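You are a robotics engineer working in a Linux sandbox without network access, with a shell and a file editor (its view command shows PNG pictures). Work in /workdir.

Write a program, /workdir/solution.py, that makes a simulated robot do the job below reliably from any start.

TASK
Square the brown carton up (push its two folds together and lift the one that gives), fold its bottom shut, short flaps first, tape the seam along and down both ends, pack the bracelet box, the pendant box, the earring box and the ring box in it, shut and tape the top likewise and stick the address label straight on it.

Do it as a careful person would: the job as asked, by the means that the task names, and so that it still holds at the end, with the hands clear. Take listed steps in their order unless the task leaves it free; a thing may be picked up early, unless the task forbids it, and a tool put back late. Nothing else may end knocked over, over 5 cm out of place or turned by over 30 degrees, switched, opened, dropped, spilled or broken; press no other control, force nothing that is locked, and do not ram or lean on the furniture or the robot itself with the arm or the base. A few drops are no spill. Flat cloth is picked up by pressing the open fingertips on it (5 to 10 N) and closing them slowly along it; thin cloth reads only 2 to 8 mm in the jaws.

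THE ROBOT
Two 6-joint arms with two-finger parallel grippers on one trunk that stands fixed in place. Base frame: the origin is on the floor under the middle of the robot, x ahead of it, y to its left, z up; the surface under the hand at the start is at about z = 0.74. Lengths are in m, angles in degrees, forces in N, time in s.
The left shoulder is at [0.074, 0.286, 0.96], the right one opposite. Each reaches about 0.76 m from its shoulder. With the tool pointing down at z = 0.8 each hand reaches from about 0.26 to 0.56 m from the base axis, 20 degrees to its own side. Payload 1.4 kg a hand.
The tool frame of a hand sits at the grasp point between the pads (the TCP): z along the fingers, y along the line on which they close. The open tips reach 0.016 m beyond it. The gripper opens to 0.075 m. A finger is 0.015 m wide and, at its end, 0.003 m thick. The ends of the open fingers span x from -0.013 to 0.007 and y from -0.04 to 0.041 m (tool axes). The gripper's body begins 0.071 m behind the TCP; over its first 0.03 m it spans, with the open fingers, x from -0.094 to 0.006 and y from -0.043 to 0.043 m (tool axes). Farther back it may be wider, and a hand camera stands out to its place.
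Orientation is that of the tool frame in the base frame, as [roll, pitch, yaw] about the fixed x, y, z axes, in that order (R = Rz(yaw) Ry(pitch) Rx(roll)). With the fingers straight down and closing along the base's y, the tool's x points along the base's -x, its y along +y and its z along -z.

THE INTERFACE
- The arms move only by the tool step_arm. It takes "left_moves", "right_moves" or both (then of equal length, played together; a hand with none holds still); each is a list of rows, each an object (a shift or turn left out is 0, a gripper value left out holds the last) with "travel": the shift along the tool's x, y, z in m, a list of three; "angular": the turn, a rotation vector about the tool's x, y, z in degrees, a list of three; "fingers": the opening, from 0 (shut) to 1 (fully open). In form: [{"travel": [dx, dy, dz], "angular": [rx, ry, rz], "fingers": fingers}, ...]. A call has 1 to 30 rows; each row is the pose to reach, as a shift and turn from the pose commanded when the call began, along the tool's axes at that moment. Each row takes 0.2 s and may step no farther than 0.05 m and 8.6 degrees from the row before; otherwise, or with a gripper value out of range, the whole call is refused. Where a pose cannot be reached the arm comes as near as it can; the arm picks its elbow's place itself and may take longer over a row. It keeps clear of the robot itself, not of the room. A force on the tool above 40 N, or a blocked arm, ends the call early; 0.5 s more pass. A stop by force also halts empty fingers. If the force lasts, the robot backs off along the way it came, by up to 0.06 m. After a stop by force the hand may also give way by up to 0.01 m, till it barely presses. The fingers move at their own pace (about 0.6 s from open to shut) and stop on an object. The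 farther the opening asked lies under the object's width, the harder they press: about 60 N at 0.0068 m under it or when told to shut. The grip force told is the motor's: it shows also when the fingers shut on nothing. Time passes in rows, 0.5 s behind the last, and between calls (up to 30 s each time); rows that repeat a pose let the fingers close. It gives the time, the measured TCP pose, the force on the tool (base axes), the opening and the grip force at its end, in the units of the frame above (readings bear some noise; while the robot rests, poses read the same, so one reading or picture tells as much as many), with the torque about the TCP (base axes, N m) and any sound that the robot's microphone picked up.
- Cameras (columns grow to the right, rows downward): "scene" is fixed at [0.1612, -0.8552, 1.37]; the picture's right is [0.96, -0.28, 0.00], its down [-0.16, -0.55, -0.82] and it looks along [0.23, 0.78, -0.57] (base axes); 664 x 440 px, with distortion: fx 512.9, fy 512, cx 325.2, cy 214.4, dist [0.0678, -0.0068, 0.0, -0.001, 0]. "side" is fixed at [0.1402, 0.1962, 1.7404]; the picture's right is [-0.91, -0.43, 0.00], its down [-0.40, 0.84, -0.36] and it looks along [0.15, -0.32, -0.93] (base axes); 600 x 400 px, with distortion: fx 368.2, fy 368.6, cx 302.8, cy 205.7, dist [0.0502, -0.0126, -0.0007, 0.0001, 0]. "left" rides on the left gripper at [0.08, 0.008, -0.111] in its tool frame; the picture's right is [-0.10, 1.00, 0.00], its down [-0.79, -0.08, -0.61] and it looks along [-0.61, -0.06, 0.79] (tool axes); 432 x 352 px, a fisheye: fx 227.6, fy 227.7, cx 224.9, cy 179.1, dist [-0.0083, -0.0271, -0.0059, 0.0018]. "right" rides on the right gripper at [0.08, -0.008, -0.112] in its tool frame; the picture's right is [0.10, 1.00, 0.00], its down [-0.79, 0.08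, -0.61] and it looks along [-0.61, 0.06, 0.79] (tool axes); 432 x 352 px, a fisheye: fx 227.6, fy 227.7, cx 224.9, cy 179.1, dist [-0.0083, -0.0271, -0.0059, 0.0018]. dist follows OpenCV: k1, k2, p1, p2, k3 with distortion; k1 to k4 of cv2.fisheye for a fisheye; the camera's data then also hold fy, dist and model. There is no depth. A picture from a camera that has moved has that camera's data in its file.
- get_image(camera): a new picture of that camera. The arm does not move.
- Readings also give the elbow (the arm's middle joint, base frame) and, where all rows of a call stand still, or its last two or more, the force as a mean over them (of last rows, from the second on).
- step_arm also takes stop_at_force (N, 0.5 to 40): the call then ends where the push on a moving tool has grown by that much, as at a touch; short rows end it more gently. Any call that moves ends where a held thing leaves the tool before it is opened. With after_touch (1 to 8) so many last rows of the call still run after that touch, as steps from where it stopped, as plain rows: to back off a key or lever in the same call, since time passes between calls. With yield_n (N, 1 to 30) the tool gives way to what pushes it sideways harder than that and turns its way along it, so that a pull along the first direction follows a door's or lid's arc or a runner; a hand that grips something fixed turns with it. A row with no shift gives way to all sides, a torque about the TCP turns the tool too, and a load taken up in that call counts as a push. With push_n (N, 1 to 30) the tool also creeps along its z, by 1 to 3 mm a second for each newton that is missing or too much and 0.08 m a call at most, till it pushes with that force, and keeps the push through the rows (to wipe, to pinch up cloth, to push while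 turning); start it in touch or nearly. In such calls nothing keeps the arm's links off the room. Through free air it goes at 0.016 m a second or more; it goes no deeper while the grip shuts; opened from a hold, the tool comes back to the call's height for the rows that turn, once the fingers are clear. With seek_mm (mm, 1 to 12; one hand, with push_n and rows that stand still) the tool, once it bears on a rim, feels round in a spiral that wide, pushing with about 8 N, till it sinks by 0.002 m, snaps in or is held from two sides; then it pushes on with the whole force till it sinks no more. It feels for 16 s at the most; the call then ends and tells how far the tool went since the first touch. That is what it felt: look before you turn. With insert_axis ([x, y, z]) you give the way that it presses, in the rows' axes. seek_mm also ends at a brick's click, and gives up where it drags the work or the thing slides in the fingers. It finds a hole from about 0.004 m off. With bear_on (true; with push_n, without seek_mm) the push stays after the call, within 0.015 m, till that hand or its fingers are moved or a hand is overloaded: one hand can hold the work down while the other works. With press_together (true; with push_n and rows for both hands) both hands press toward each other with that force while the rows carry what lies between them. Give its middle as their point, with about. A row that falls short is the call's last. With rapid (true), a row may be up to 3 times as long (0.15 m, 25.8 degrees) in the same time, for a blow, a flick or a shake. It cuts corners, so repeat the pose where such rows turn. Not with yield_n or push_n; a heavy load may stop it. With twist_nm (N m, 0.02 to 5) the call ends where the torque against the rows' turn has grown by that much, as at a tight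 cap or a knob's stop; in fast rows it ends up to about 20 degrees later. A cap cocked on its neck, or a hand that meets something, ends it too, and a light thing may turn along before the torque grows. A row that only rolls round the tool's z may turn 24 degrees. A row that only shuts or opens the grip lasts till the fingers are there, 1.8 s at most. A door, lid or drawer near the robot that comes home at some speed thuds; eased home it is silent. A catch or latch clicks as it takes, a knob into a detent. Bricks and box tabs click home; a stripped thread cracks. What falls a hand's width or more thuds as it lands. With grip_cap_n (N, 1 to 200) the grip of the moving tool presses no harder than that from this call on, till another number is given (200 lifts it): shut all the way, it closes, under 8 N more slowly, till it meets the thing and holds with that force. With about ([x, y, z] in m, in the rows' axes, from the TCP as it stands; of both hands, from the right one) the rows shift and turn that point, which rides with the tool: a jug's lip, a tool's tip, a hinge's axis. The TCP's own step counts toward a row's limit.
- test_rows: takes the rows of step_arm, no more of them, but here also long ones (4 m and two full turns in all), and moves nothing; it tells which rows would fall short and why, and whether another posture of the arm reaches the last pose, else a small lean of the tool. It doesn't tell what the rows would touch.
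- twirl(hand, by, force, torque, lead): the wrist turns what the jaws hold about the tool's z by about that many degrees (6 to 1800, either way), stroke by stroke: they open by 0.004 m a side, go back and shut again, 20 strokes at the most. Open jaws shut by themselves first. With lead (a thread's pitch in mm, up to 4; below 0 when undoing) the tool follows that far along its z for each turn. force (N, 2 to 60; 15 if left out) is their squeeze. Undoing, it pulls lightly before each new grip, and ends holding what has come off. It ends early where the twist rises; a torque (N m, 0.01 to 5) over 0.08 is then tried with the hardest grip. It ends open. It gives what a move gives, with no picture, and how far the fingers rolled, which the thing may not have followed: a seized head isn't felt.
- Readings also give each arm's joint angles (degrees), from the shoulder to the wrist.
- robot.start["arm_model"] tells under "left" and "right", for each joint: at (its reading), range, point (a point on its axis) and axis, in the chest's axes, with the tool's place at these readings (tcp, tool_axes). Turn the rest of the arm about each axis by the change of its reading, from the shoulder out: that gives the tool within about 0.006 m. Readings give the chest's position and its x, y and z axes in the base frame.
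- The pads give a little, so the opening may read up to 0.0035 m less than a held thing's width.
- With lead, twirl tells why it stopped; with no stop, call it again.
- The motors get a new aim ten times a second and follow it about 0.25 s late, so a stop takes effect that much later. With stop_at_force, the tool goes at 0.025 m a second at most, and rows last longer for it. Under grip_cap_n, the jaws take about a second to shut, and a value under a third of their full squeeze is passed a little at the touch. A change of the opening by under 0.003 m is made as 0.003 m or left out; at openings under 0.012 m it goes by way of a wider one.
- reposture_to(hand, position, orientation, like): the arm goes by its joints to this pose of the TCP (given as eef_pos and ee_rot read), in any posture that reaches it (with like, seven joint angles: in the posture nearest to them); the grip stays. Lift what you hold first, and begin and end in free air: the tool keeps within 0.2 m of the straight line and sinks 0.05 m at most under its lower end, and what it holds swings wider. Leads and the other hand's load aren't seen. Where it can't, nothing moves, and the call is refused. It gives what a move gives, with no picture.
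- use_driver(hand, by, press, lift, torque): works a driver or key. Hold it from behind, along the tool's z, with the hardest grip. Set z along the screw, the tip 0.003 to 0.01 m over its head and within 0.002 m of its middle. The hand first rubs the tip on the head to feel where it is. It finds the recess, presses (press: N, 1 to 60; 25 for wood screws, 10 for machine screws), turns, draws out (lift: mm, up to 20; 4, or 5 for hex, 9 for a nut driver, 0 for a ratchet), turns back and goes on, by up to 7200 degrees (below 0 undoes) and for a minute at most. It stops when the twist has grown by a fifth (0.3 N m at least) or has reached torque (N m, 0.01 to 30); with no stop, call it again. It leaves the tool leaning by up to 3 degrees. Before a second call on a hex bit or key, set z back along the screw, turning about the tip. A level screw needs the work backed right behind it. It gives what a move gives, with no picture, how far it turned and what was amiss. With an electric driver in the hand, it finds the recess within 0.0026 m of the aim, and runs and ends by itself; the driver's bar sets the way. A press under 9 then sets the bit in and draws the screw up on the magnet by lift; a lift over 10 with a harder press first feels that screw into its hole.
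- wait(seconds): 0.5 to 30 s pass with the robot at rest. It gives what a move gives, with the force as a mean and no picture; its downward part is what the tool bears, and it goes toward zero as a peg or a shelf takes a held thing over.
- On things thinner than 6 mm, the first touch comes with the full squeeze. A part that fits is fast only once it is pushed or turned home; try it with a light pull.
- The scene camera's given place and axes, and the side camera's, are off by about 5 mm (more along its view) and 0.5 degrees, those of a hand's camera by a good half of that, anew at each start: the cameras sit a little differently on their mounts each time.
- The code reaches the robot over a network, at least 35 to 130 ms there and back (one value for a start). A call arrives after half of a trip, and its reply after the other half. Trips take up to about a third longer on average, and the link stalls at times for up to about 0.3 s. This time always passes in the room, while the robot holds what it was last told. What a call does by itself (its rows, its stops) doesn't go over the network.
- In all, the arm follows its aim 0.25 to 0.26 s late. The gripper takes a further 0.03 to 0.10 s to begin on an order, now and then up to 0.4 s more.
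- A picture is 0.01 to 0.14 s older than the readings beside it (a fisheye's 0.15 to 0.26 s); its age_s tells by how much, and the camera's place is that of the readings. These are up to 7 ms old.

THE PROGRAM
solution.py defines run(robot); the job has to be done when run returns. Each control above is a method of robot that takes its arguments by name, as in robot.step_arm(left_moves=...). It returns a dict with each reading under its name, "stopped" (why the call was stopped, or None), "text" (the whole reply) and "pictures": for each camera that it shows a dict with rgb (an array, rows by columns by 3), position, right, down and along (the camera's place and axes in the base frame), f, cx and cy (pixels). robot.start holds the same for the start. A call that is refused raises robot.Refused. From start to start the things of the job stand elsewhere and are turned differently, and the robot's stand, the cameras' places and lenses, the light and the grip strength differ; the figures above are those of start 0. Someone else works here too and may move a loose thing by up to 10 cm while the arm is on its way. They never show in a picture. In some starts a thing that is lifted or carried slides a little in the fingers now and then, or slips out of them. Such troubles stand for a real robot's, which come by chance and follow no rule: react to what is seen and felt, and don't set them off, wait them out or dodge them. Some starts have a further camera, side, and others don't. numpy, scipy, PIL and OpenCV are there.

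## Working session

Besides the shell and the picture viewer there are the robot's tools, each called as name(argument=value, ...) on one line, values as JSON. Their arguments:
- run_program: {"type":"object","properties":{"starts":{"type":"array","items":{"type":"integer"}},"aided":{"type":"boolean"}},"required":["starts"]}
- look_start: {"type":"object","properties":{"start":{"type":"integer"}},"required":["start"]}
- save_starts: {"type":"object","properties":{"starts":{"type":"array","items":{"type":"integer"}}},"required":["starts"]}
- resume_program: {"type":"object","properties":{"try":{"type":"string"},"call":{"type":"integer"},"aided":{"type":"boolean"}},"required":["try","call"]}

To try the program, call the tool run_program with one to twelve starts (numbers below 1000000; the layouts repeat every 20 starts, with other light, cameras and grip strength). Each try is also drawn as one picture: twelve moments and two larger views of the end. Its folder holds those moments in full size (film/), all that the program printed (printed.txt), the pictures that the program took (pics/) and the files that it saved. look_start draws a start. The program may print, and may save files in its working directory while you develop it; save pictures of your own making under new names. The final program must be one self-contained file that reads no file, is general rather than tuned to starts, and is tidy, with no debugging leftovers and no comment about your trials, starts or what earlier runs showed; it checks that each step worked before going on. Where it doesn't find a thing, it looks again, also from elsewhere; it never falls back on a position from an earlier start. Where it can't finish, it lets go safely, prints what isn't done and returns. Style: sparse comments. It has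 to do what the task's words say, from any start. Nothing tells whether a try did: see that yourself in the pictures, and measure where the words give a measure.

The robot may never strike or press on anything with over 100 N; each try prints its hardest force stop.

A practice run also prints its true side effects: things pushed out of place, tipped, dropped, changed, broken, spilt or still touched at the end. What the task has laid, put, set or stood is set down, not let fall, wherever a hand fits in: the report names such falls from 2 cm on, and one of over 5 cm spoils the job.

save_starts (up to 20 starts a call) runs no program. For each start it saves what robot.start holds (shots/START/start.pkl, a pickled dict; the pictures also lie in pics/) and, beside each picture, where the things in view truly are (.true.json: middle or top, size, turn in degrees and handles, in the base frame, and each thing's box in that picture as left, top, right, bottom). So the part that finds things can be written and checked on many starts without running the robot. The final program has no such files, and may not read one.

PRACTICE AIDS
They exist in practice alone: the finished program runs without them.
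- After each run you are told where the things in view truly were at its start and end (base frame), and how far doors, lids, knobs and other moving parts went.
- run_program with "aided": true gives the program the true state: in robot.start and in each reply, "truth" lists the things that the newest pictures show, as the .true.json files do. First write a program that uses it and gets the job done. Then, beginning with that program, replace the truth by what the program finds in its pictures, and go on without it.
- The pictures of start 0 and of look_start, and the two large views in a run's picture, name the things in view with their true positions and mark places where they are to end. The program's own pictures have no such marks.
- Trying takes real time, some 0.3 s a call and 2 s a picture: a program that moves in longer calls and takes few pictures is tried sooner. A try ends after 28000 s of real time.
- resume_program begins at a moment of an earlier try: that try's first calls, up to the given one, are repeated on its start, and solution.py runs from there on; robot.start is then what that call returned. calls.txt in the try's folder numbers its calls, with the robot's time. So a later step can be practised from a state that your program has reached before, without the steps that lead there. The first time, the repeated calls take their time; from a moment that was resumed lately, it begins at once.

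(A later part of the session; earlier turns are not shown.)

```bash
cd /workdir; cat src/dev.py src/x_batch.py; cat src/job.py
```

```text
import builtins, faulthandler, glob, os, pickle, sys, time, traceback
np.set_printoptions(precision=3, suppress=True, linewidth=220)
_LOG = open('log.txt', 'a', buffering=1)
NOW = dict(t=0.0, truth={}, M=np.eye(4), room=None)
WALLS = ('front', 'right', 'back', 'left')
TRUE_NAMES = {'tape gun': 'red tape gun', 'label': 'address label'}
TASKS = set('''take_stock survey find_flat look_round take put relay clear stow pack drag make_room prise_open let_go overfold square stand_up
 tip_over pinch_flap bend fold_pair slide take_gun return_gun move_gun shut_long_flaps hold_aside up_the_wall along_the_top down_and_cut tape
 peel stick put_label back_off recover'''.split())


def log(*a):
    builtins.print(f"{NOW['t']:.0f}", *a, file=_LOG)


def print(*a):
    log('PRINT', *a)
    builtins.print(f"[{NOW['t']:.0f}]", *a)


def where():
    f = sys._getframe(1)
    while f and f.f_code.co_name not in TASKS:
        f = f.f_back
    return f.f_code.co_name if f else '?'


def mm(v):
    return '(' + ','.join(f'{1000 * x:.0f}' for x in v) + ')'


class Counted:
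    def __init__(self, robot, start, calls=0):
        self._r, self.calls, self.start, self.Refused = robot, calls, start, robot.Refused

    def __getattr__(self, name):
        f = getattr(self._r, name)

        def g(**kw):
            self.calls += 1
            r = f(**kw)
            NOW['t'] = r.get('time', NOW['t'])
            if r.get('truth'):
                fresh = {t['name'].replace('brown carton ', ''): t for t in r['truth']}
                NOW['truth'] = {**NOW['truth'], **fresh} if name == 'get_image' else fresh
            if name != 'get_image':
                odd = [l for l in r['text'].split('\n') if l.strip() and not l.startswith(('time', 'left_', 'right_', 'chest', 'left joints', 'right joints', 'truth', 'stops so far'))]
                if odd: log('   TEXT', self.calls, ' / '.join(odd)[:260])
            return r
        return g


def carton_truth():
    T = NOW['truth']
    skew = T['right wall']['now'] if 'right wall' in T else T['left wall']['now'] if 'left wall' in T else 180 - T['back wall']['now']
    f = {e: [T.get(f'{w} {e} flap', {}).get('now', np.nan) for w in WALLS] for e in ('bottom', 'top')}
    P = plates(skew, np.nan_to_num(f['bottom']), np.nan_to_num(f['top']))
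    M = {f'{w} {part}': P[3 * k + j][0] for k, w in enumerate(WALLS) for j, part in enumerate(('wall', 'bottom flap', 'top flap'))}
    M['brown carton'] = M['front wall']
    names = [n for n in M if n in T]
    assert len(names) > 2
    a, b = np.array([M[n][:3, 3] for n in names]), np.array([T[n]['centre'] for n in names])
    R = Rot.align_vectors(b - b.mean(0), a - a.mean(0))[0].as_matrix()
    F = frame(R, b.mean(0) - R @ a.mean(0))
    return F, skew, f


def carton_text():
    try:
        F, skew, f = carton_truth()
    except Exception:
        return ''
    K = NOW['M'] @ F @ frame(p=(0.07 * np.cos(np.radians(skew)), 0, 0.0035 + 0.07 * np.sin(np.radians(skew))))
    a = lambda v: ','.join('-' if np.isnan(x) else f'{x:.0f}' for x in v)
    return f"K{mm(K[:3, 3] - TABLE * Z)} yaw{yaw_of(K):.0f} up({a(np.degrees(np.arcsin(K[2, :2])))}) sk{skew:.0f} b[{a(f['bottom'])}] t[{a(f['top'])}]"


def error_of(thing):
    """Shift and turn from the belief to the truth, and a text."""
    try:
        if thing.name == 'carton':
            F, skew, f = carton_truth()
            F = NOW['M'] @ F
            c = at(F, (0.07 * np.cos(np.radians(skew)), 0, 0.0035 + 0.07 * np.sin(np.radians(skew))))
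            mine = at(thing.T, (0.07 * np.cos(np.radians(thing.settings[0])) * isinstance(thing, Lying), 0, 0))
            if isinstance(thing, Lying) and skew < 75:
                c, mine = F[:3, 3], thing.T[:3, 3]
            wrong = isinstance(thing, Lying) == (abs(F[2, 1]) > 0.7)
            return (c - mine) * (1, 1, 0), wrap(yaw_of(F) - yaw_of(thing.T), 180), ('POSTURE ' if wrong else '') + carton_text()
        t = NOW['truth'][TRUE_NAMES.get(thing.name, thing.name)]
        yaw = t['yaw'] + 90 * (t['size'][1] > t['size'][0]) + yaw_of(NOW['M'])
        return (at(NOW['M'], t['centre']) - thing.T[:3, 3]) * (1, 1, 0), wrap(yaw - yaw_of(thing.T), 90 if thing.name == 'ring box' else 180), f"z{t['centre'][2]} tilt{t['tilt']}"
    except Exception:
        return None


def thing_text(t):
    e = error_of(t)
    return (f"{t.name[:4]} {type(t).__name__[:2]}{mm(t.T[:2, 3])} {yaw_of(t.T):.0f} {t.settings.round().astype(int).tolist() or ''} "
            f"s{getattr(t, 'share', 0):.2f} c{getattr(t, 'colour', 0):.2f} d{1000 * getattr(t, 'doubt', 0):.1f}" + (f" ERR{mm(e[0][:2])} {e[1]:.1f} {e[2]}" if e else ''))


def slim(view):
    v = copy(view); v.rgb = v.colours = None; v.tints = {}
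    return v.__dict__


def pack_thing(t):
    return type(t).__name__, t.__dict__


def unpack_thing(p):
    t = object.__new__(globals()[p[0]]); t.__dict__.update(p[1]); return t


_look, _play, _choose, _fit, _see, _glimpse, _survey, _attempt, _seen_grip = (Arms.look, Arms.play, choose, fit, Bench.see, Bench.glimpse, survey, attempt, Bench.seen_grip)
FITS = open('fits.pkl', 'ab')


def look(self, camera):
    view = _look(self, camera); view.call = self.robot.calls
    return view


def play(self, paths, fingers=None, push=None, **o):
    try:
        _play(self, paths, fingers, push, **o)
    finally:
        log('  mv', self.robot.calls, where(), *[f"{h[0]}{mm(self.pose(h)[:3, 3] - TABLE * Z)} lag{mm(self.pose(h)[:3, 3] - self.told(h)[:3, 3])} {apart(self.pose(h), self.told(h))[1]:.1f}d "
             f"F{np.round(self.reply[h + '_ft_force']).astype(int).tolist()} w{1000 * self.width(h):.1f}".replace(', ', ',') for h in paths], carton_text())


def choose(options, gaps, what, cost=0.0):
    m = np.max(gaps) if len(gaps) else -1
    if m < 0.004: log('TIGHT', what, f'{1000 * m:.0f}')
    return _choose(options, gaps, what, cost)


def fit(thing, views, others, pivot=None):
    found = _fit(thing, views, others, pivot)
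    pickle.dump((NOW['t'], where(), pack_thing(thing), [slim(v) for v in views], others, pivot, pack_thing(found), error_of(found), NOW['truth'], NOW['M']), FITS); FITS.flush()
    log('    fit', ''.join(v.name[:2] for v in views)[:10], thing_text(found))
    return found


def rescue(self, name):
    e = error_of(self.things[name])
    if e and not e[2].startswith('POSTURE') and (np.linalg.norm(e[0]) > 0.015 or abs(e[1]) > 8):
        log('BAD', where(), thing_text(self.things[name]))
        T = self.things[name].T
        if RESCUE: self.things[name] = self.things[name].moved(frame(turn(Z, e[1]) @ T[:3, :3], T[:3, 3] + e[0]))


def see(self, name, *hands, instead=()):
    try:
        _see(self, name, *hands, instead=instead)
    except Failed as e:
        log('BAD', where(), e)
        if not RESCUE or error_of(self.things[name]) is None: raise
    log(' see', where(), thing_text(self.things[name]))
    rescue(self, name)
    return self.things[name]


def seen_grip(self, hand):
    g = _seen_grip(self, hand); D = inv(self.held[hand][1]) @ g
    log(' grip', where(), mm(D[:3, 3]), rotvec(D[:3, :3]).round(0))
    return g


def survey(room):
    views = _survey(room)
    log('CAL', *[room.arms.offset[h].round(1) for h in HANDS], thing_text(room.things['carton']))
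    keep, NOW['truth'] = NOW['truth'], {t['name'].replace('brown carton ', ''): t for t in room.arms.robot.start.get('truth', [])}
    with suppress(Exception):
        F = carton_truth()[0]
        D = twist(room.things['carton'].T, on_table(*F[:2, 3], yaw_of(F)))
        log('CAL bias', mm(D[:3]), f'{wrap(D[5], 180):.1f}')
        if np.abs(D[:3]).max() < 0.03:
            NOW['M'] = room.things['carton'].T @ inv(on_table(*F[:2, 3], yaw_of(F) + 180 * round(D[5] / 180)))
        pickle.dump((NOW['sightings'], F, room.things['carton'].T, room.arms.robot.start['arm_model'], room.arms.given), open('sightings.pkl', 'wb'))
    NOW['truth'] = keep
    return views


def calibrate(arms, sightings, flat, _calibrate=calibrate):
    NOW['sightings'] = sightings
    return _calibrate(arms, sightings, flat)


def checkpoint(room, name):
    A = room.arms
    a = {k: v for k, v in A.__dict__.items() if k not in ('robot', 'kin')}; a['bases'] = {h: A.kin[h].base for h in HANDS}
    r = {k: v for k, v in room.__dict__.items() if k not in ('arms', 'latest', 'things', 'held')}
    pickle.dump((a, r, [pack_thing(t) for t in room.things.values()], {h: (pack_thing(t), g) for h, (t, g) in room.held.items()},
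                 A.robot.start, A.robot.calls, NOW['M'], NOW['truth'], NOW['step']), open(f'ck_{A.robot.calls}.pkl', 'wb'))
    log('==', name, 'call', A.robot.calls, f'cpu {time.process_time():.0f}', carton_text())


def restore(robot, run, call):
    a, r, things, held, start, calls, NOW['M'], NOW['truth'], step = pickle.load(open(glob.glob(f'/workdir/runs/{run}*/ck_{call}.pkl')[0], 'rb'))
    room = Bench(Arms(Counted(robot, start, calls)))
    room.arms.__dict__.update(a); [room.arms.kin[h].move(b) for h, b in a.get('bases', {}).items()]; room.__dict__.update(r)
    room.things = {t.name: t for t in map(unpack_thing, things)}
    room.held = {h: (unpack_thing(t), g) for h, (t, g) in held.items()}
    return room, step


def attempt(room, step, *arguments, **k):
    checkpoint(room, step.__name__ + ' ' + ' '.join(str(a) for a in arguments if isinstance(a, (str, int))))
    return _attempt(room, step, *arguments, **k)


Arms.look, Arms.play, Bench.see, Bench.seen_grip = look, play, see, seen_grip


def steps(room, first=0, last=99):
    try:
        for NOW['step'], (name, step) in list(enumerate(STEPS))[first:last]:
            step(room)
        print('DONE', NOW['step'])
    except Failed as trouble:
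        print('STOPPED in', name, '-', trouble)
    except Exception:
        print(traceback.format_exc()[-900:])
    room.arms.wait()
    checkpoint(room, 'end')
RESCUE = False


def run(robot):
    faulthandler.dump_traceback_later(6000, exit=True)
    start = dict(robot.start)
    if round(start['left_eef_pos'][0] * 1e4) % 2:
        start['pictures'] = {k: v for k, v in start['pictures'].items() if k != 'side'}
    log('cameras', list(start['pictures']))
    steps(Bench(Arms(Counted(robot, start))))
def plan_stations(room):
    """Chooses where the carton is to stand for folding, packing and taping."""
    fixed, foot = room.solids('carton', *BOXES), skin(Standing(np.eye(4), LOW).extent())
    moves = block(np.arange(-0.02, 0.081, 0.01), np.arange(-0.08, 0.121, 0.01), (0,))
    cost = np.linalg.norm(moves, axis=1) / 12
    for name, x, y, yaw in (('folding', 0.39, -0.15, -90), ('packing', 0.4, -0.15, -65), ('taping', 0.4, -0.17, -40)):
        spots = np.array([shifted(on_table(x, y, yaw), d) for d in moves])
        pts = carried(spots, foot)
        gaps = np.minimum(room.inside(pts).min(-1), gap_to(pts, fixed).min(-1) - 0.025)
        if name == 'taping':
            lying = landing(np.eye(4))
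            guns = spots[:, None] @ np.concatenate([stroke_poses(frame(p=height * Z)) for height in (HIGH, LOW)])
            gaps = np.min([gaps, gap_to(carried(spots @ lying.T, skin(lying.extent())), fixed).min(-1) - 0.015,
                           leeway(room.arms.solve('right', guns @ HANDLE)[1].min(-1)),
                           gap_to(carried(guns, skin(room.things['tape gun'].extent())), room.things['feeder'].bulk()).min((1, 2))], axis=0)
            for i in np.argsort(cost - np.minimum(gaps, 0.012))[:60]:
                gaps[i] = min(gaps[i], tipping_plan(room, spots[i], fixed)[0], straddle_plan(room, shifted(spots[i], HIGH * Z))[0]) + 1
            gaps -= 1
        room.stations[name] = choose(spots, np.minimum(gaps, 0.012) + 0.005, 'stand the carton', cost)


def station_zone(room):
    """Blocks round the places that the carton takes up at and between its stations."""
    folding, packing, taping = (room.stations[name] for name in ('folding', 'packing', 'taping'))
    stands = [folding, packing, taping, blend(folding, taping, 0.5), blend(landing(taping).T, packing @ frame(turn(Z, 180)), 0.5)]
    return [solid(T, 0.228, 0.178, 0.3) for T in stands] + landing(taping).bulk()


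def back_off(room, hand):
    """Stops pressing, opens a hand that carries nothing, and draws it away from whatever it touches."""
    arms = room.arms
    arms.press(**{hand: 0})
    if hand not in room.held:
        arms.grip(hand, min(arms.width(hand) + 0.02, 0.075))
    T = arms.told(hand)
    ways = np.array([shifted(T, up * Z - back * T[:3, 2]) for up, back in ((0.11, 0), (0.07, 0), (0.05, 0.04), (0.02, 0.05), (0.03, 0), (0, 0.001))])
    gaps = room.ease(hand, ways, arms.width(hand), room.solids() + room.arm(other(hand)))
    arms.go(**{hand: ways[np.argmax(np.where(arms.solve(hand, ways)[1] > 0, gaps, -1))]}, speed=0.06, hold=1)


def recover(room):
    """Frees the hands after a step has gone wrong, and sets down what they carry, but for the label."""
    arms = room.arms
    for hand, (thing, _) in list(room.held.items()):
        if thing.name != 'label' and arms.width(hand) < 0.012:
            room.detach(hand)
    for hand in HANDS:
        for action in (lambda: back_off(room, hand), lambda: arms.resync(hand)):
            with suppress(Failed, arms.robot.Refused):
                action()
    for hand, (thing, grip) in list(room.held.items()):
        if thing.name == 'tape gun':
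            room.park(['left'])
            return_gun(room)
        elif thing.name in BOXES:
            places = free_places(room, thing, station_zone(room))[0]
            places = np.concatenate([places, places @ frame(turn(Z, 180))])
            put(room, hand, choose(places, reachable(room, hand, places @ grip, thing), f'put the {thing.name} down'))
    room.park()


def attempt(room, step, *arguments, tries=5):
    for left in reversed(range(tries)):
        try:
            return step(room, *arguments)
        except (Failed, room.arms.robot.Refused) as trouble:
            print(f'{step.__name__}: {trouble}')
            with suppress(Failed, room.arms.robot.Refused):
                recover(room)
            if not left:
                raise Failed(trouble)


def fold_shut(room):
    attempt(room, slide, room.stations['folding'])
    for k in (RIGHT, LEFT):
        attempt(room, bend, k)
    attempt(room, fold_far_flap)
    attempt(room, bend, NEAR)
    for k in (FAR, NEAR):
        if room.things['carton'].folds[k] < 34:
            with suppress(Failed):
                attempt(room, bend, k, tries=1)
    attempt(room, slide, room.stations['taping'])


def prepare(room):
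    attempt(room, take_stock)
    room.stations['holster'] = holster(room)
    attempt(room, move_gun, room.stations['holster'])
    plan_stations(room)


def square_up(room):
    attempt(room, square, tries=7)
    attempt(room, stand_up, room.stations['packing'], False)


def turn_over(room):
    attempt(room, tip_over)
    attempt(room, stand_up, room.stations['packing'], True)


def tidy_up(room):
    attempt(room, move_gun, room.stations['home'])
    room.park()


STEPS = [('find the things', prepare), ('square the carton up', square_up),
         ('fold the bottom shut', fold_shut), ('tape the bottom', lambda room: attempt(room, tape)),
         ('turn the carton over', turn_over),
         *[(f'pack the {name}', lambda room, name=name: attempt(room, pack, name)) for name in BOXES],
         ('fold the top shut', fold_shut), ('tape the top', lambda room: attempt(room, tape)),
         ('stick the label on', lambda room: attempt(room, put_label)),
         ('put the tape gun back', tidy_up)]


def run(robot):
    room = Bench(Arms(robot))
    for i, (_, step) in enumerate(STEPS):
        try:
            step(room)
        except Failed as trouble:
            print(f'Stopped, as {trouble}. Not done: ' + ', '.join(name for name, _ in STEPS[i:]) + '.')
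            return
    print('The carton is packed, taped and labelled.')
```

```bash
cd /workdir; cat src/taping.py
```

```text
ROLLER = vec(0.141, -0.05, 0.029)
HUB = vec(0.033, 0.0075, 0.055)
HANDLE = tool((-0.05, -0.018, 0.027), turn(Y, -18) @ -Z, X)


def gun_pose(S, x, z, tilt):
    """The gun's pose, with its roller at (x, z) of the mouth S and its length tilted from the way it goes."""
    R = turn(Y, tilt) @ np.column_stack([-X, -Z, -Y])
    return S @ frame(R, vec(x, 0, z) - R @ ROLLER)


def stroke_poses(S):
    return np.array([gun_pose(S, *p) for p in ((0.135, -0.055, -65), (0.06, 0.014, -85), (0, 0.014, -102), (-0.05, 0.014, -118),
                                               (-0.09, 0.014, -132), (-0.116, -0.056, -140), (-0.17, -0.05, -115))])


def gun_room(room, poses):
    """Room for the right hand on its way down to the gun's handle, for poses of any leading shape."""
    poses = np.repeat(poses[..., None, :, :], 2, -3)
    poses[..., 0, :3, 3] -= 0.09 * poses[..., 0, :3, 2]
    return room.ease('right', poses, 0.06, room.solids('tape gun')).min(-1)


def handle_options(room, T, grip):
    """Poses for a grip on the gun at T, with their room and cost; the jaws turn it where the wrist cannot roll far enough."""
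    angles = np.arange(-16, 17, 4)
    poses = np.array([T @ frame(turn(Z, a) @ grip[:3, :3], grip[:3, 3]) for a in angles])
    return poses, np.minimum(gun_room(room, poses), 0.008), np.abs(angles) / 5000


def take_gun(room, grip):
    def plan(gun):
        poses, gaps, cost = handle_options(room, gun.T, grip)
        pose = choose(poses, gaps, 'take the tape gun', cost)
        return dict(right=[shifted(pose, -back * pose[:3, 2]) for back in (0.09, 0.02, 0)])

    arms = room.arms
    gun, paths = room.approach('tape gun', plan, 0.06)
    _, near, pose = paths['right']
    arms.go(right=near, speed=0.1, hold=1)
    arms.settle('right')
    arms.go(right=pose, speed=0.04, hold=1)
    arms.grip('right', 0)
    require(arms.holds('right', 0.022), 'the tape gun was missed')
    room.attach('right', gun, grip)
    room.stations['tape gun'] = pose @ inv(grip)
    room.stations.setdefault('home', gun.T)


def lift_gun(room, height):
    arms = room.arms
    arms.load['right'] = 6.5, at(inv(room.held['right'][1]), (0.03, 0, 0.029))
    arms.go(right=shifted(arms.told('right'), height * Z), speed=0.08, hold=1)


def gun_slide(room):
    """How far (mm) the gun lies along and across the jaws and droops (deg) in them, by its hub's rim in the hand's picture."""
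    view, ring = room.pictures('right')[-1], np.array([turn(Z, a) @ X for a in range(100, 261, 4)])

    def rim(p, radius=0.038):
        gun = frame(turn(Y, p[2]), (p[0] / 1000, p[1] / 1000, 0)) @ inv(HANDLE)
        return view.project(at(gun, HUB + radius * ring), room.arms.mount['right'])

    p = np.zeros(3)
    for reach in (30, 15, 6, 4):
        px, normals = rim(p), rim(p, 0.039) - rim(p)
        normals /= np.linalg.norm(normals, axis=1, keepdims=True)
        found, strength = find_edges(tint(view, 'tape gun'), px, normals, reach)
        miss = lambda p: np.r_[((rim(p) - found) * normals).sum(1) * (strength > 0.18), p / 20]
        p = least_squares(miss, p, loss='soft_l1').x
    return p * ((strength > 0.18).mean() > 0.6)


def return_gun(room):
    arms, pose = room.arms, room.stations['tape gun'] @ room.held['right'][1]
    if arms.told('right')[2, 3] > pose[2, 3] + 0.03:
        room.travel('right', shifted(pose, 0.1 * Z), rate=25)
    arms.go(right=shifted(pose, 0.018 * Z), speed=0.07, spin=20, hold=1)
    arms.settle('right')
    arms.go(right=pose, speed=0.03, hold=1)
    room.detach('right')
    arms.press(right=0)
    arms.grip('right', 0.06)
    arms.go(right=shifted(pose, -0.09 * pose[:3, 2]), speed=0.1, hold=1)


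def move_gun(room, goal):
    """Carries the gun low over the table, with the wrist the other way round than for taping."""
    gun = room.see('tape gun')
    grips = np.array([HANDLE] + [tool(HANDLE[:3, 3], turn(Y, -tilt) @ -Z, -X) for tilt in range(-10, 21, 5)])
    free = gap_to(carried(grips, hand_skin(0.06, 0.02)), gun.moved(np.eye(4)).bulk()).min(-1)
    for _ in range(3):
        if close(gun.T, goal, 0.02, 8):
            return
        taking = [(gaps - cost).max() for _, gaps, cost in (handle_options(room, gun.T, grip) for grip in grips)]
        take_gun(room, choose(grips, np.min([taking, gun_room(room, goal @ grips), free], axis=0), 'move the tape gun'))
        lift_gun(room, 0.018)
        room.stations['tape gun'] = goal
        return_gun(room)
        gun = room.see('tape gun', 'right')
    require(close(gun.T, goal, 0.02, 8), 'the tape gun does not come to its place')


def holster(room):
    """A place for the gun, near where it lies, that is out of the carton's way and where it is easy to take."""
    gun = room.things['tape gun']
    moves = block(np.arange(-0.06, 0.061, 0.02), np.arange(-0.24, 0.001, 0.02), range(0, 46, 5))
    places = np.array([on_table(*(vec(*gun.T[:2, 3], yaw_of(gun.T)) + m)) for m in moves])
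    pts = carried(places, skin(gun.extent()))
    gaps = np.min([gun_room(room, places @ HANDLE), room.inside(carried(places, np.vstack(gun.extent()[1:]))).min(-1), np.full(len(moves), 0.02)], axis=0)
    border = min(-0.43, room.things['feeder'].T[1, 3] - 0.56)
    cost = np.linalg.norm(moves / (1, 1, 400), axis=1) / 50 + np.maximum(pts[..., 1].max(-1) - border, 0) / 10
    return places[np.argmax(gaps - cost)]


def straddle_plan(room, S):
    """Room and poses for the left fingers on their way down astride the seam."""
    styles, heights = ((35, -0.035), (41, -0.035), (41, -0.05), (47, -0.05)), (0.095, 0.08, 0.04, 0.03, 0.02, 0.01, 0.002, 0.002)
    poses = np.array([[fingertip(S, (x, 0, z), turn(Y, -tilt) @ -Z, -X) for z in heights] for tilt, x in styles])
    gaps = np.minimum(leeway(room.arms.solve('left', poses)[1].min(1)), 0.016) - 0.001 * np.arange(len(styles))
    return gaps.max(), poses[gaps.argmax()]


def shut_long_flaps(room):
    """Brings the left fingers down astride both half-bent flaps, and holds them shut."""
    arms = room.arms
    carton, paths = room.approach('carton', lambda c: dict(left=straddle_plan(room, c.mouth)[1]), 0.075)
    path = paths['left']
    near, far = np.sin(np.radians(carton.folds[::2]))
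    lead = carton.T[:3, 1] * np.clip(FLAP * (near - far) / 2, -0.006, 0.006)
    arms.go(left=shifted(path[1], lead), hold=1)
    arms.settle('left')
    for T, opening, force in zip(path[2:], (0.075, 0.062, 0.055, 0.05, 0.05, 0.04), (2, 5, 9, 13, 17, 18)):
        arms.go(left=shifted(T, lead), speed=0.05, hold=1, fingers=opening, push=dict(left=-force * Z))
        lead = np.clip(lead + 0.6 * (T - arms.pose('left'))[:3, 3] * (1, 1, 0), -0.015, 0.015)
    short = arms.pose('left')[2, 3] - path[-1][2, 3]
    shut = fit(carton.folded(dict.fromkeys(range(4), 90)), room.pictures('left'), room.hiding('carton'))
    require(short < (0.014 if merit(shut) > 1.2 else 0.005), 'the long flaps do not shut')
    room.things['carton'] = carton.folded(dict.fromkeys((NEAR, FAR), sprung(90)))
    return shut if sure(shut) else carton.folded(dict.fromkeys(range(4), 90))


def hold_aside(room, S):
    """Moves the left hand to press on the far flap, clear of the gun's way."""
    arms = room.arms
    turns = [turn(Z, bearing) @ turn(Y, -lean) @ turn(Z, roll)
             for bearing in range(-90, -44, 15) for lean in (50, 60, 70, 80) for roll in range(-180, 180, 30)]
    poses = np.array([[fingertip(S, (x, 0.056, z), R @ -Z, R @ -X) for z in (0.03, 0.007)] for R in turns for x in (0, 0.025)])
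    right = [s for T in stroke_poses(S)[1:-1] @ HANDLE for s in room.arm('right', arms.solve('right', T)[0], 0.022)]
    gaps = room.ease('left', poses, 0.0, room.solids('carton') + right, room.things['carton'].bulk(), 0.03).min(1)
    above, pose = choose(poses, gaps, 'hold the carton')
    arms.press(left=0)
    arms.go(left=shifted(arms.told('left'), 0.05 * Z), speed=0.08)
    room.travel('left', above, 0.0)
    arms.settle('left')
    arms.go(left=pose, speed=0.04, hold=1)
    arms.press(left=20)


class Stroke:
    """Guides the gun's roller in short steps round the mouth S, making up for what it lags."""

    def __init__(self, arms, S, grip):
        self.arms, self.S, self.grip, self.lead = arms, S, grip, np.zeros(3)

    def step(self, x, z, tilt, force, steered, speed=0.03, hold=0):
        """Force (along, up) is pressed with; steered tells in which of the two the roller's place is corrected."""
        S, aside = self.S, 0.004
        gun = shifted(gun_pose(S, x, z, tilt), S[:3, :3] @ (self.lead + aside * Y))
        T, force = gun @ self.grip, S[:3, :3] @ vec(force[0], 0, force[1])
        self.arms.go(right=T, speed=speed, spin=20, hold=hold, push=dict(right=np.r_[force, np.cross(at(gun, ROLLER) - T[:3, 3], force)]))
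        miss = vec(x, aside, z) - at(inv(S) @ self.arms.pose('right') @ inv(self.grip), ROLLER)
        self.lead = np.clip(self.lead + 0.45 * miss * (steered[0], 1, steered[1]), -0.025, 0.025)

    def stuck(self):
        """How often tape was heard to come off the roll since the last call, and whether it was heard to part."""
        sounds, self.arms.heard = ' '.join(self.arms.heard), []
        return sounds.count('rip'), 'snap' in sounds

    def up_the_wall(self):
        self.step(0.135, -0.055, -65, (0, 0), (0, 0), 0.06, 2)
        self.arms.settle('right')
        self.lead[:] = 0
        self.stuck()
        self.step(0.116, -0.055, -65, (-8, 0), (0, 0), hold=3)
        for z in (-0.045, -0.035, -0.025, -0.015, -0.007):
            self.step(0.116, z, -65, (-8, 0), (0, 0.6))
        require(self.stuck()[0], 'the tape does not take')
        for x, z, tilt in ((0.116, -0.005, -65), (0.118, 0.017, -68), (0.1, 0.019, -72), (0.088, 0.015, -75)):
            self.step(x, z, tilt, (0, 0), (z > 0, z > 0))
        self.lead[2] = 0
        for x, force in ((0.087, 5), (0.085, 12), (0.078, 12), (0.069, 12), (0.06, 12)):
            self.step(x, 0.013, -85 + 300 * (x - 0.06), (0, -force), (1, 0), 0.02, 1)

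    def along_the_top(self):
        for x in np.arange(0.05, -0.091, -0.01):
            self.step(x, 0.013, np.interp(x, (-0.09, 0.06), (-132, -85)), (0, -12), (1, 0))
        for x, z in ((-0.091, 0.013), (-0.105, 0.017), (-0.121, 0.011), (-0.121, -0.004), (-0.118, -0.014)):
            self.step(x, z, -135 + 200 * min(z - 0.011, 0), (0, 0), (1, x < -0.1))
        rips, parted = self.stuck()
        return rips > 5 and not parted

    def down_and_cut(self):
        self.lead[0] = 0
        self.step(-0.116, -0.015, -141, (4, 0), (0, 1), 0.02, 1)
        for z in (-0.016, -0.024, -0.032, -0.04, -0.048, -0.056):
            self.step(-0.116, z, -142, (8, 0), (0, 1), 0.02, 1)
        rips = self.stuck()[0]
        for tilt in (-135, -128, -120, -113):
            self.step(-0.118, -0.056, tilt, (8, 0), (0, 1), 0.02)
            if self.stuck()[1]:
                break
        for x, z in ((-0.12, -0.056), (-0.135, -0.056), (-0.15, -0.05), (-0.17, -0.03), (-0.18, 0)):
            self.step(x, z, -120, (0, 0), (0, 1))
        return rips > 0


def tape(room):
    arms = room.arms
    if handle_options(room, room.see('tape gun').T, HANDLE)[1].max() < -0.003:
        move_gun(room, room.stations['holster'])
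    take_gun(room, HANDLE)
    level = gun_slide(room)[2]
    lift_gun(room, 0.12)
    room.travel('right', gun_pose(room.things['carton'].mouth, 0.16, -0.03, -68) @ HANDLE, rate=25)
    along, _, droop = gun_slide(room) - (0, 0, level)
    require(abs(droop) < 9 and abs(along) < 20, 'the tape gun has slid in the fingers')
    grip = HANDLE @ inv(frame(turn(Y, droop), along / 1000 * X))
    room.attach('right', room.held['right'][0], grip)
    shut = shut_long_flaps(room)
    require(arms.holds('right', 0.022), 'the tape gun has slipped')
    arms.tip['right'] = at(inv(grip), ROLLER)
    stroke = Stroke(arms, shut.mouth, grip)
    stroke.up_the_wall()
    room.things['carton'] = shut
    hold_aside(room, stroke.S)
    whole = stroke.along_the_top() & stroke.down_and_cut()
    arms.press(left=0)
    arms.go(left=shifted(arms.told('left'), 0.04 * Z), speed=0.08)
    room.park(['left'])
    return_gun(room)
    room.park()
    require(whole, 'the tape has not stuck all the way')
    require(min(room.see('carton').folds[::2]) > 80, 'the flaps have not stayed shut')
```

```bash
cd /workdir; cat src/bench.py src/folding.py
```

```text
def sure(thing):
    return thing.share > thing.least and thing.colour > 0.35 and thing.doubt < 0.006


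def merit(thing):
    return thing.share + 0.7 * thing.colour


class Bench(Room):
    """A room that is kept up to date from pictures."""

    def __init__(self, arms):
        super().__init__(arms)
        self.table_colours, self.latest, self.stations = {}, {}, {}
        self.misses = dict.fromkeys(BOXES, 0)
        self.middle = vec(0.45, -0.15)

    def develop(self, view):
        usual = self.table_colours.get(view.name, vec(-0.01, -0.09, 4.8))
        view.colours, self.table_colours[view.name] = colours(view, robot_mask(self.arms, view), usual)
        view.tints = {}
        return view

    def pictures(self, *hands, every=False):
        """Views from the fixed cameras and those of some hands, which count most; new ones only if time has passed."""
        views, now = [], self.arms.reply['time']
        for camera in [*self.arms.fixed, *HANDS] if every else ['scene', *hands] if hands else self.arms.fixed:
            if self.latest.get(camera, (None,))[0] != now:
                self.latest[camera] = now, self.develop(self.arms.look(camera))
            views.append(self.latest[camera][1])
            views[-1].doubt = 0.6 if camera in hands else 1.5
        return views

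    def map_table(self, views):
        """Finds the table's top by its front and left edges; beyond the others the floor may have its colour."""
        covered = gap_to(GRID + 0.005 * Z, self.solids()) < 0.012
        top = ndimage.binary_fill_holes(ndimage.binary_closing((tint_at(views, 'table', GRID[:, :, None]) > 0.45) | covered))
        front = GRID[1 + np.argmin(np.cumsum(top[:30, 45:95].mean(1) - 0.5)), 0, 0]
        left = GRID[0, 76 + np.argmin(np.cumsum(0.5 - top[25:45, 76:].mean(0))), 1]
        self.middle = vec(max(front, GRID[covered][:, 0].max() - TOP[0]), left) + TOP * (0.5, -0.5)

    def inside(self, pts):
        """How far points lie inside the table's edges."""
        return (TOP / 2 - np.abs(pts[..., :2] - self.middle)).min(-1)

    def hiding(self, name):
        """Blocks that may hide the named thing."""
        held = [s for hand, (thing, grip) in self.held.items() if thing.name != name
                for s in thing.moved(self.arms.pose(hand) @ inv(grip)).bulk()]
        return held + self.solids(name, *['feeder'] * (name == 'label'), *['label'] * (name == 'carton'))

    def search(self, guesses, views, radius=2.0):
        """The best match for any of some guesses at one thing, within radius of where they put it."""
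        others, spots = self.hiding(guesses[0].name), GRID[self.inside(GRID) > -0.05]
        spots = spots[gap_to(spots + 0.005 * Z, others) > 0.01]
        for guess in list(guesses):
            near = spots[np.linalg.norm(spots - guess.T[:3, 3], axis=1) < radius]
            guesses = [*guesses, *(hunt(guess, views, near) if len(near) else ())]
        return max((fit(guess, views, others) for guess in guesses), key=merit)

    def vantages(self, hand, pts, count, seed=0):
        """Varied postures, well above the table, from which a hand's camera sees some points."""
        arms, middle = self.arms, pts.mean(0)
        view = View(arms.robot.start['pictures'][hand])
        view.name, view.hands, view.T = hand, {hand: (None, 0.075)}, arms.mount[hand]
        shown = np.pad(~robot_mask(arms, view)[15:-15, 15:-15], 15)
        bearing = np.degrees(np.arctan2(*(middle - arms.kin[hand].points[0])[1::-1])) * arms.kin[hand].axes[0, 2]
        q = np.random.default_rng(seed).uniform((bearing - 35, -5, 50, 15, 50, -85), (bearing + 15, 55, 120, 82, 130, 85), (3000, 6))
        corners = carried(arms.kin[hand].posed(q)[0], np.vstack(hand_shape(0.075)))
        low, high = corners.min(1), corners.max(1)
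        q = q[(np.abs(low[:, 2] - 0.922 - 0.3 * (middle[2] - TABLE)) < 0.047) & (low[:, 0] > 0.17) & (high[:, 0] < min(middle[0] + 0.17, 0.64))]
        q = q[self.gaps(hand, q, 0.075, self.solids() + self.arm(other(hand))) > 0.02]
        if not len(q):
            return []
        cameras = arms.kin[hand].posed(q)[0] @ arms.mount[hand]
        seen = pixels(shown, view.project(carried(np.linalg.inv(cameras), pts), np.eye(4))).mean(1)
        pool = q[np.argsort(0.5 * np.linalg.norm(cameras[:, :3, 3] - middle, axis=1) - seen)[:max(count, len(q) // 5)]]
        chosen = [pool[0]]
        for _ in range(count - 1):
            gap = np.min([np.linalg.norm((pool - q) / vec(15, 20, 25, 20, 20, 50), axis=1) for q in chosen], axis=0)
            chosen.append(pool[gap.argmax()])
        return sorted(chosen, key=lambda q: q[5])

    def look_round(self, pts, seed):
        """Views of some points from new places, and then with the arms out of the way."""
        views, free = [], [hand for hand in HANDS if hand not in self.held]
        self.park(free)
        for hand in free:
            for q in self.vantages(hand, pts, 2, seed):
                self.travel(hand, q)
                views.append(self.develop(self.arms.look(hand)))
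            self.park([hand])
        return views + self.pictures(every=True)

    def glimpse(self, name, *hands):
        """Whether a thing is about where and as it is believed to be; the belief is refined if so."""
        for every in (False, True):
            found = fit(self.things[name], self.pictures(*hands, every=every), self.hiding(name))
            if sure(found) and (every or found.share > 0.75 and found.doubt < 0.003):
                self.things[name] = found
                return True
        return False

    def see(self, name, *hands, instead=()):
        """Finds a thing where it is believed to be, else nearby or as one of instead, else from other viewpoints."""
        guesses = [self.things[name], *instead]
        if self.glimpse(name, *hands) and self.things[name].share > 0.75:
            return self.things[name]
        found = self.search(guesses, self.pictures(*hands, every=True), 0.13)
        for seed, pts in enumerate((at(guesses[0].T, cuboid((0.2, 0.2, 0))), GRID[15:50:8, 15:105:10].reshape(-1, 3))):
            if not sure(found):
                found = self.search(guesses, self.look_round(pts, seed))
        require(sure(found), f'the {name} cannot be found')
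        self.things[name] = found
        return found

    def go_to(self, poses, opening):
        self.park([hand for hand in HANDS if hand not in poses and hand not in self.held])
        for hand, T in poses.items():
            self.travel(hand, T, None if hand in self.held else opening)
        self.arms.settle(*poses)

    def approach(self, name, plan, opening):
        """Goes to the first poses of the paths that plan gives for a thing, looks again, and follows it if it has moved."""
        arms = self.arms
        for tries in range(4):
            planned = self.things[name]
            paths = plan(planned)
            self.go_to({hand: path[0] for hand, path in paths.items()}, opening)
            there = {hand: arms.told(hand) for hand in paths}
            seen = self.see(name, *paths)
            paths = {hand: seen.T @ inv(planned.T) @ np.array(path) for hand, path in paths.items()}
            slack = min(arms.solve(hand, path[1:])[1].min(initial=0) for hand, path in paths.items())
            if close(seen.T, planned.T, 0.015, 7) and slack > -4 - 2 * tries:
                if not all(close(arms.told(hand), T, 0.002, 1) for hand, T in there.items()):
                    self.go_to(there, opening)
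                return seen, {hand: list(path) for hand, path in paths.items()}
        raise Failed(f'the {name} does not stay where it was seen')

    def seen_grip(self, hand):
        """How a hand is seen to hold its thing, which may have slid or turned between the pads."""
        (thing, grip), T = self.held[hand], self.arms.pose(hand)
        found = fit(thing.moved(T @ inv(grip)), self.pictures(hand), [], T @ frame(turn(X, 90)))
        return inv(found.T) @ T if sure(found) and close(found.T, T @ inv(grip), 0.025, 11) else grip
FINE = skin(hand_shape(0.003), 0.008)
NEAR, RIGHT, FAR, LEFT = range(4)


def sprung(angle):
    """Where a flap comes to rest after it was held at an angle."""
    return 0.68 * (angle - 16.5)


def hinge(S, k, angle=0.0):
    """Frame of flap k of the mouth S: x along its crease, z along the flap."""
    R = turn(Z, 90 * k)
    return S @ frame(R @ turn(X, -angle), R @ (vec(0, -0.10175, -0.004) if k % 2 else vec(0, -0.07175, 0)))


def flap(S, k, angle=0.0):
    return solid(hinge(S, k, angle) @ frame(p=(0, 0, FLAP / 2)), (LONG, WIDE)[k % 2] - 0.005, BOARD, FLAP)


def wall(S, k):
    return solid(hinge(S, k) @ frame(p=(0, 0, -0.08)), (LONG, WIDE)[k % 2], BOARD, 0.16)


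def edge_grip(s, lean, side):
    return tool((s, 0, FLAP - 0.014), turn(Y, lean) @ -Z, side * turn(Y, lean) @ X)


def pinch_flap(room, plan):
    arms = room.arms
    carton, paths = room.approach('carton', plan, 0.03)
    (hand, path), = paths.items()
    arms.go(**{hand: path[1]}, speed=0.1)
    arms.grip(hand, 0)
    require(arms.holds(hand, BOARD), 'the flap was missed')
    return carton, hand, path


def bend(room, k):
    """Takes flap k by its edge and turns it inwards; a long flap is pressed down so that it gets past the short ones."""
    arms, most = room.arms, 52 if k % 2 else 80

    def plan(carton):
        S, folds, reach = carton.mouth, carton.folds, (LONG, WIDE)[k % 2] / 2 - 0.016
        grips = np.array([edge_grip(s, lean, side) for s in np.linspace(-reach, reach, 9) for lean in range(-90, 91, 10) for side in (1, -1)
                          if (abs(lean) <= 50 if k % 2 else abs(lean) >= 50 and s * np.sign(lean) == reach)])
        angles = np.r_[folds[k], np.linspace(folds[k], most, 7), sprung(most), sprung(most)]
        poses = np.array([hinge(S, k, a) for a in angles]) @ grips[:, None]
        poses[:, 0, :3, 3] += 0.05 * Z
        poses[:, -1, :3, 3] += 0.04 * hinge(S, k, sprung(most))[:3, 2] + 0.015 * Z - 0.03 * poses[:, -1, :3, 2]
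        shut = carried(poses, FINE)
        beside = [flap(S, j, folds[j]) for j in range(4) if (j - k) % 2] + [wall(S, j) for j in range(4)]
        free = np.min([gap_to(shut[:, :7], beside).min((1, 2)), gap_to(shut, [flap(S, (k + 2) % 4, folds[k - 2])]).min((1, 2)) - 0.008,
                       gap_to(carried(hinge(S, k) @ grips, hand_skin(0.03, 0.049)), [flap(S, k)]).min(-1)], axis=0)
        return easiest(room, poses, 1.5 * free, 'fold a flap')

    carton, hand, path = pinch_flap(room, plan)
    heavy = k % 2 == 0 and carton.folds[k] < 15 and min(carton.folds[1::2]) < 84
    for T, force in zip(path[2:8], (6, 18, 18, 12, 6, 6) if heavy else [6] * 6):
        arms.go(**{hand: T}, speed=0.05, spin=15, hold=7 if force == 18 else 1, push={hand: -force * Z})
        if arms.pose(hand)[2, 3] > T[2, 3] + 0.02:
            break
    folded = close(arms.pose(hand), path[7], 0.015, 10)
    arms.go(**{hand: path[8 if folded else 1]}, speed=0.05, spin=20, push={hand: 0 * Z})
    arms.grip(hand, 0.03)
    arms.go(**{hand: path[9 if folded else 0]}, speed=0.1, hold=1)
    require(folded, 'the flap does not fold')
    room.things['carton'] = carton.folded({k: sprung(most) - 5 * (k % 2 == 0)})
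    if k == NEAR:
        room.glimpse('carton', hand)


def push_plan(room, carton, hand, k, most):
    """Poses in which two fingertips, coming down outside a short flap, push it over."""
    S, start = carton.mouth, min(carton.folds[k], 70)
    styles = [(first, last, aside) for first in (5, 15, 25, 35) for last in (38, 44) for aside in (-16, -8, 0, 8, 16)]
    paths = []
    for first, last, aside in styles:
        path = []
        for angle in np.r_[start - 15, np.linspace(start, most, 8)]:
            lean = np.interp(angle, (20, 80, 110, 150), (first, last, last, 24))
            R = hinge(S, k)[:3, :3] @ turn(Y, np.interp(angle, (20, 80), (aside, 0))) @ turn(X, lean)
            T, H = tool((0, 0, 0), R @ -Z, R @ -Y), hinge(S, k, angle)
            tips, touch = at(T, [(-0.006, 0, 0.016), (0.007, 0, 0.016)]), np.interp(angle, (25, 90), (0.056, 0.045))
            path.append(shifted(T, at(H, (0, -BOARD / 2, touch)) - tips[(tips @ H[:3, 1]).argmax()]))
        paths.append([shifted(path[0], 0.05 * Z)] + path)
    gaps = room.ease(hand, np.array(paths), 0.04, room.solids('carton') + [flap(S, NEAR), flap(S, FAR)]).min(1)
    return choose(paths, np.minimum(gaps, 0.012), 'push the flaps in', [abs(aside) / 4000 - first / 20000 for first, _, aside in styles])


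def fold_pair(room):
    """Pushes both short flaps far in at once, so that the carton stays between the hands and the flaps stay down."""
    arms, empty = room.arms, room.things['carton'].height == HIGH
    most = 162 if empty else 156
    carton, paths = room.approach('carton', lambda c: {h: push_plan(room, c, h, k, most) for h, k in zip(HANDS, (LEFT, RIGHT))}, 0.04)
    arms.go(**{h: p[1] for h, p in paths.items()}, speed=0.1, hold=1)
    arms.correct(*HANDS)
    for i in range(3, 10):
        arms.go(**{h: p[i] for h, p in paths.items()}, speed=0.04, hold=1)
    arms.wait(15 if empty else 10)
    folded = all(at(inv(carton.mouth) @ arms.pose(h), 0.016 * Z)[2] < -0.012 for h in HANDS)
    arms.go(**{h: p[8] for h, p in paths.items()}, speed=0.05)
    arms.go(**{h: [p[7], p[6], p[5], shifted(p[5], 0.05 * Z)] for h, p in paths.items()}, speed=0.08)
    room.things['carton'] = carton.folded(dict.fromkeys((LEFT, RIGHT), 88 if empty else 78))
    require(folded, 'the short flaps do not go in')


def fold_far_flap(room):
    """Folds the short flaps in, twice over where boxes keep them from going deep, and then the far one over them."""
    carton = room.things['carton']
    for _ in range((carton.folds[FAR] < 15) * (1 + (carton.height == LOW))):
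        fold_pair(room)
    slide(room, room.stations['folding'])
    bend(room, FAR)


def slide(room, station):
    """Takes a long flap by its edge and slides the standing carton to a station."""
    arms = room.arms

    def plan(carton):
        S, folds, goal = carton.mouth, carton.folds, carton.moved(station).mouth
        grips = np.array([edge_grip(s, lean, side) for s in np.linspace(-0.08, 0.08, 5) for lean in range(-70, 71, 10) for side in (1, -1)])
        poses, free = [], []
        for k in (NEAR, FAR):
            card = [flap(S, j, folds[j]) for j in range(4) if j != k] + [wall(S, j) for j in range(4)]
            held = hinge(S, k, folds[k]) @ grips
            free.append(np.minimum(gap_to(carried(held, hand_skin(0.03, 0.049)), [flap(S, k, folds[k])]).min(-1),
                                   gap_to(carried(held, hand_skin(0.03)), card).min(-1)))
            poses.append(np.array([hinge(blend(S, goal, s), k, folds[k]) @ frame(p=Z * 0.05 * (i in (0, 6)))
                                   for i, s in enumerate((0, 0, 0.25, 0.5, 0.75, 1, 1))]) @ grips[:, None])
        poses, free = np.concatenate(poses), np.concatenate(free)
        poses[:, (0, -1), :3, 3] += 0.025 * Z - 0.02 * poses[:, (0, -1), :3, 2]
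        return easiest(room, poses, 2 * free * (free > 0.003), 'slide the carton')

    for _ in range(3):
        if close(room.things['carton'].T, station, 0.016, 7):
            return
        carton, hand, path = pinch_flap(room, plan)
        arms.go(**{hand: path[2:-1]}, speed=0.06, spin=20, hold=1)
        room.things['carton'] = carton.moved(station)
        arms.grip(hand, 0.03)
        arms.go(**{hand: path[-1]}, speed=0.1, hold=1)
        room.see('carton', hand)
    require(close(room.things['carton'].T, station, 0.025, 10), 'the carton does not slide to its place')
```

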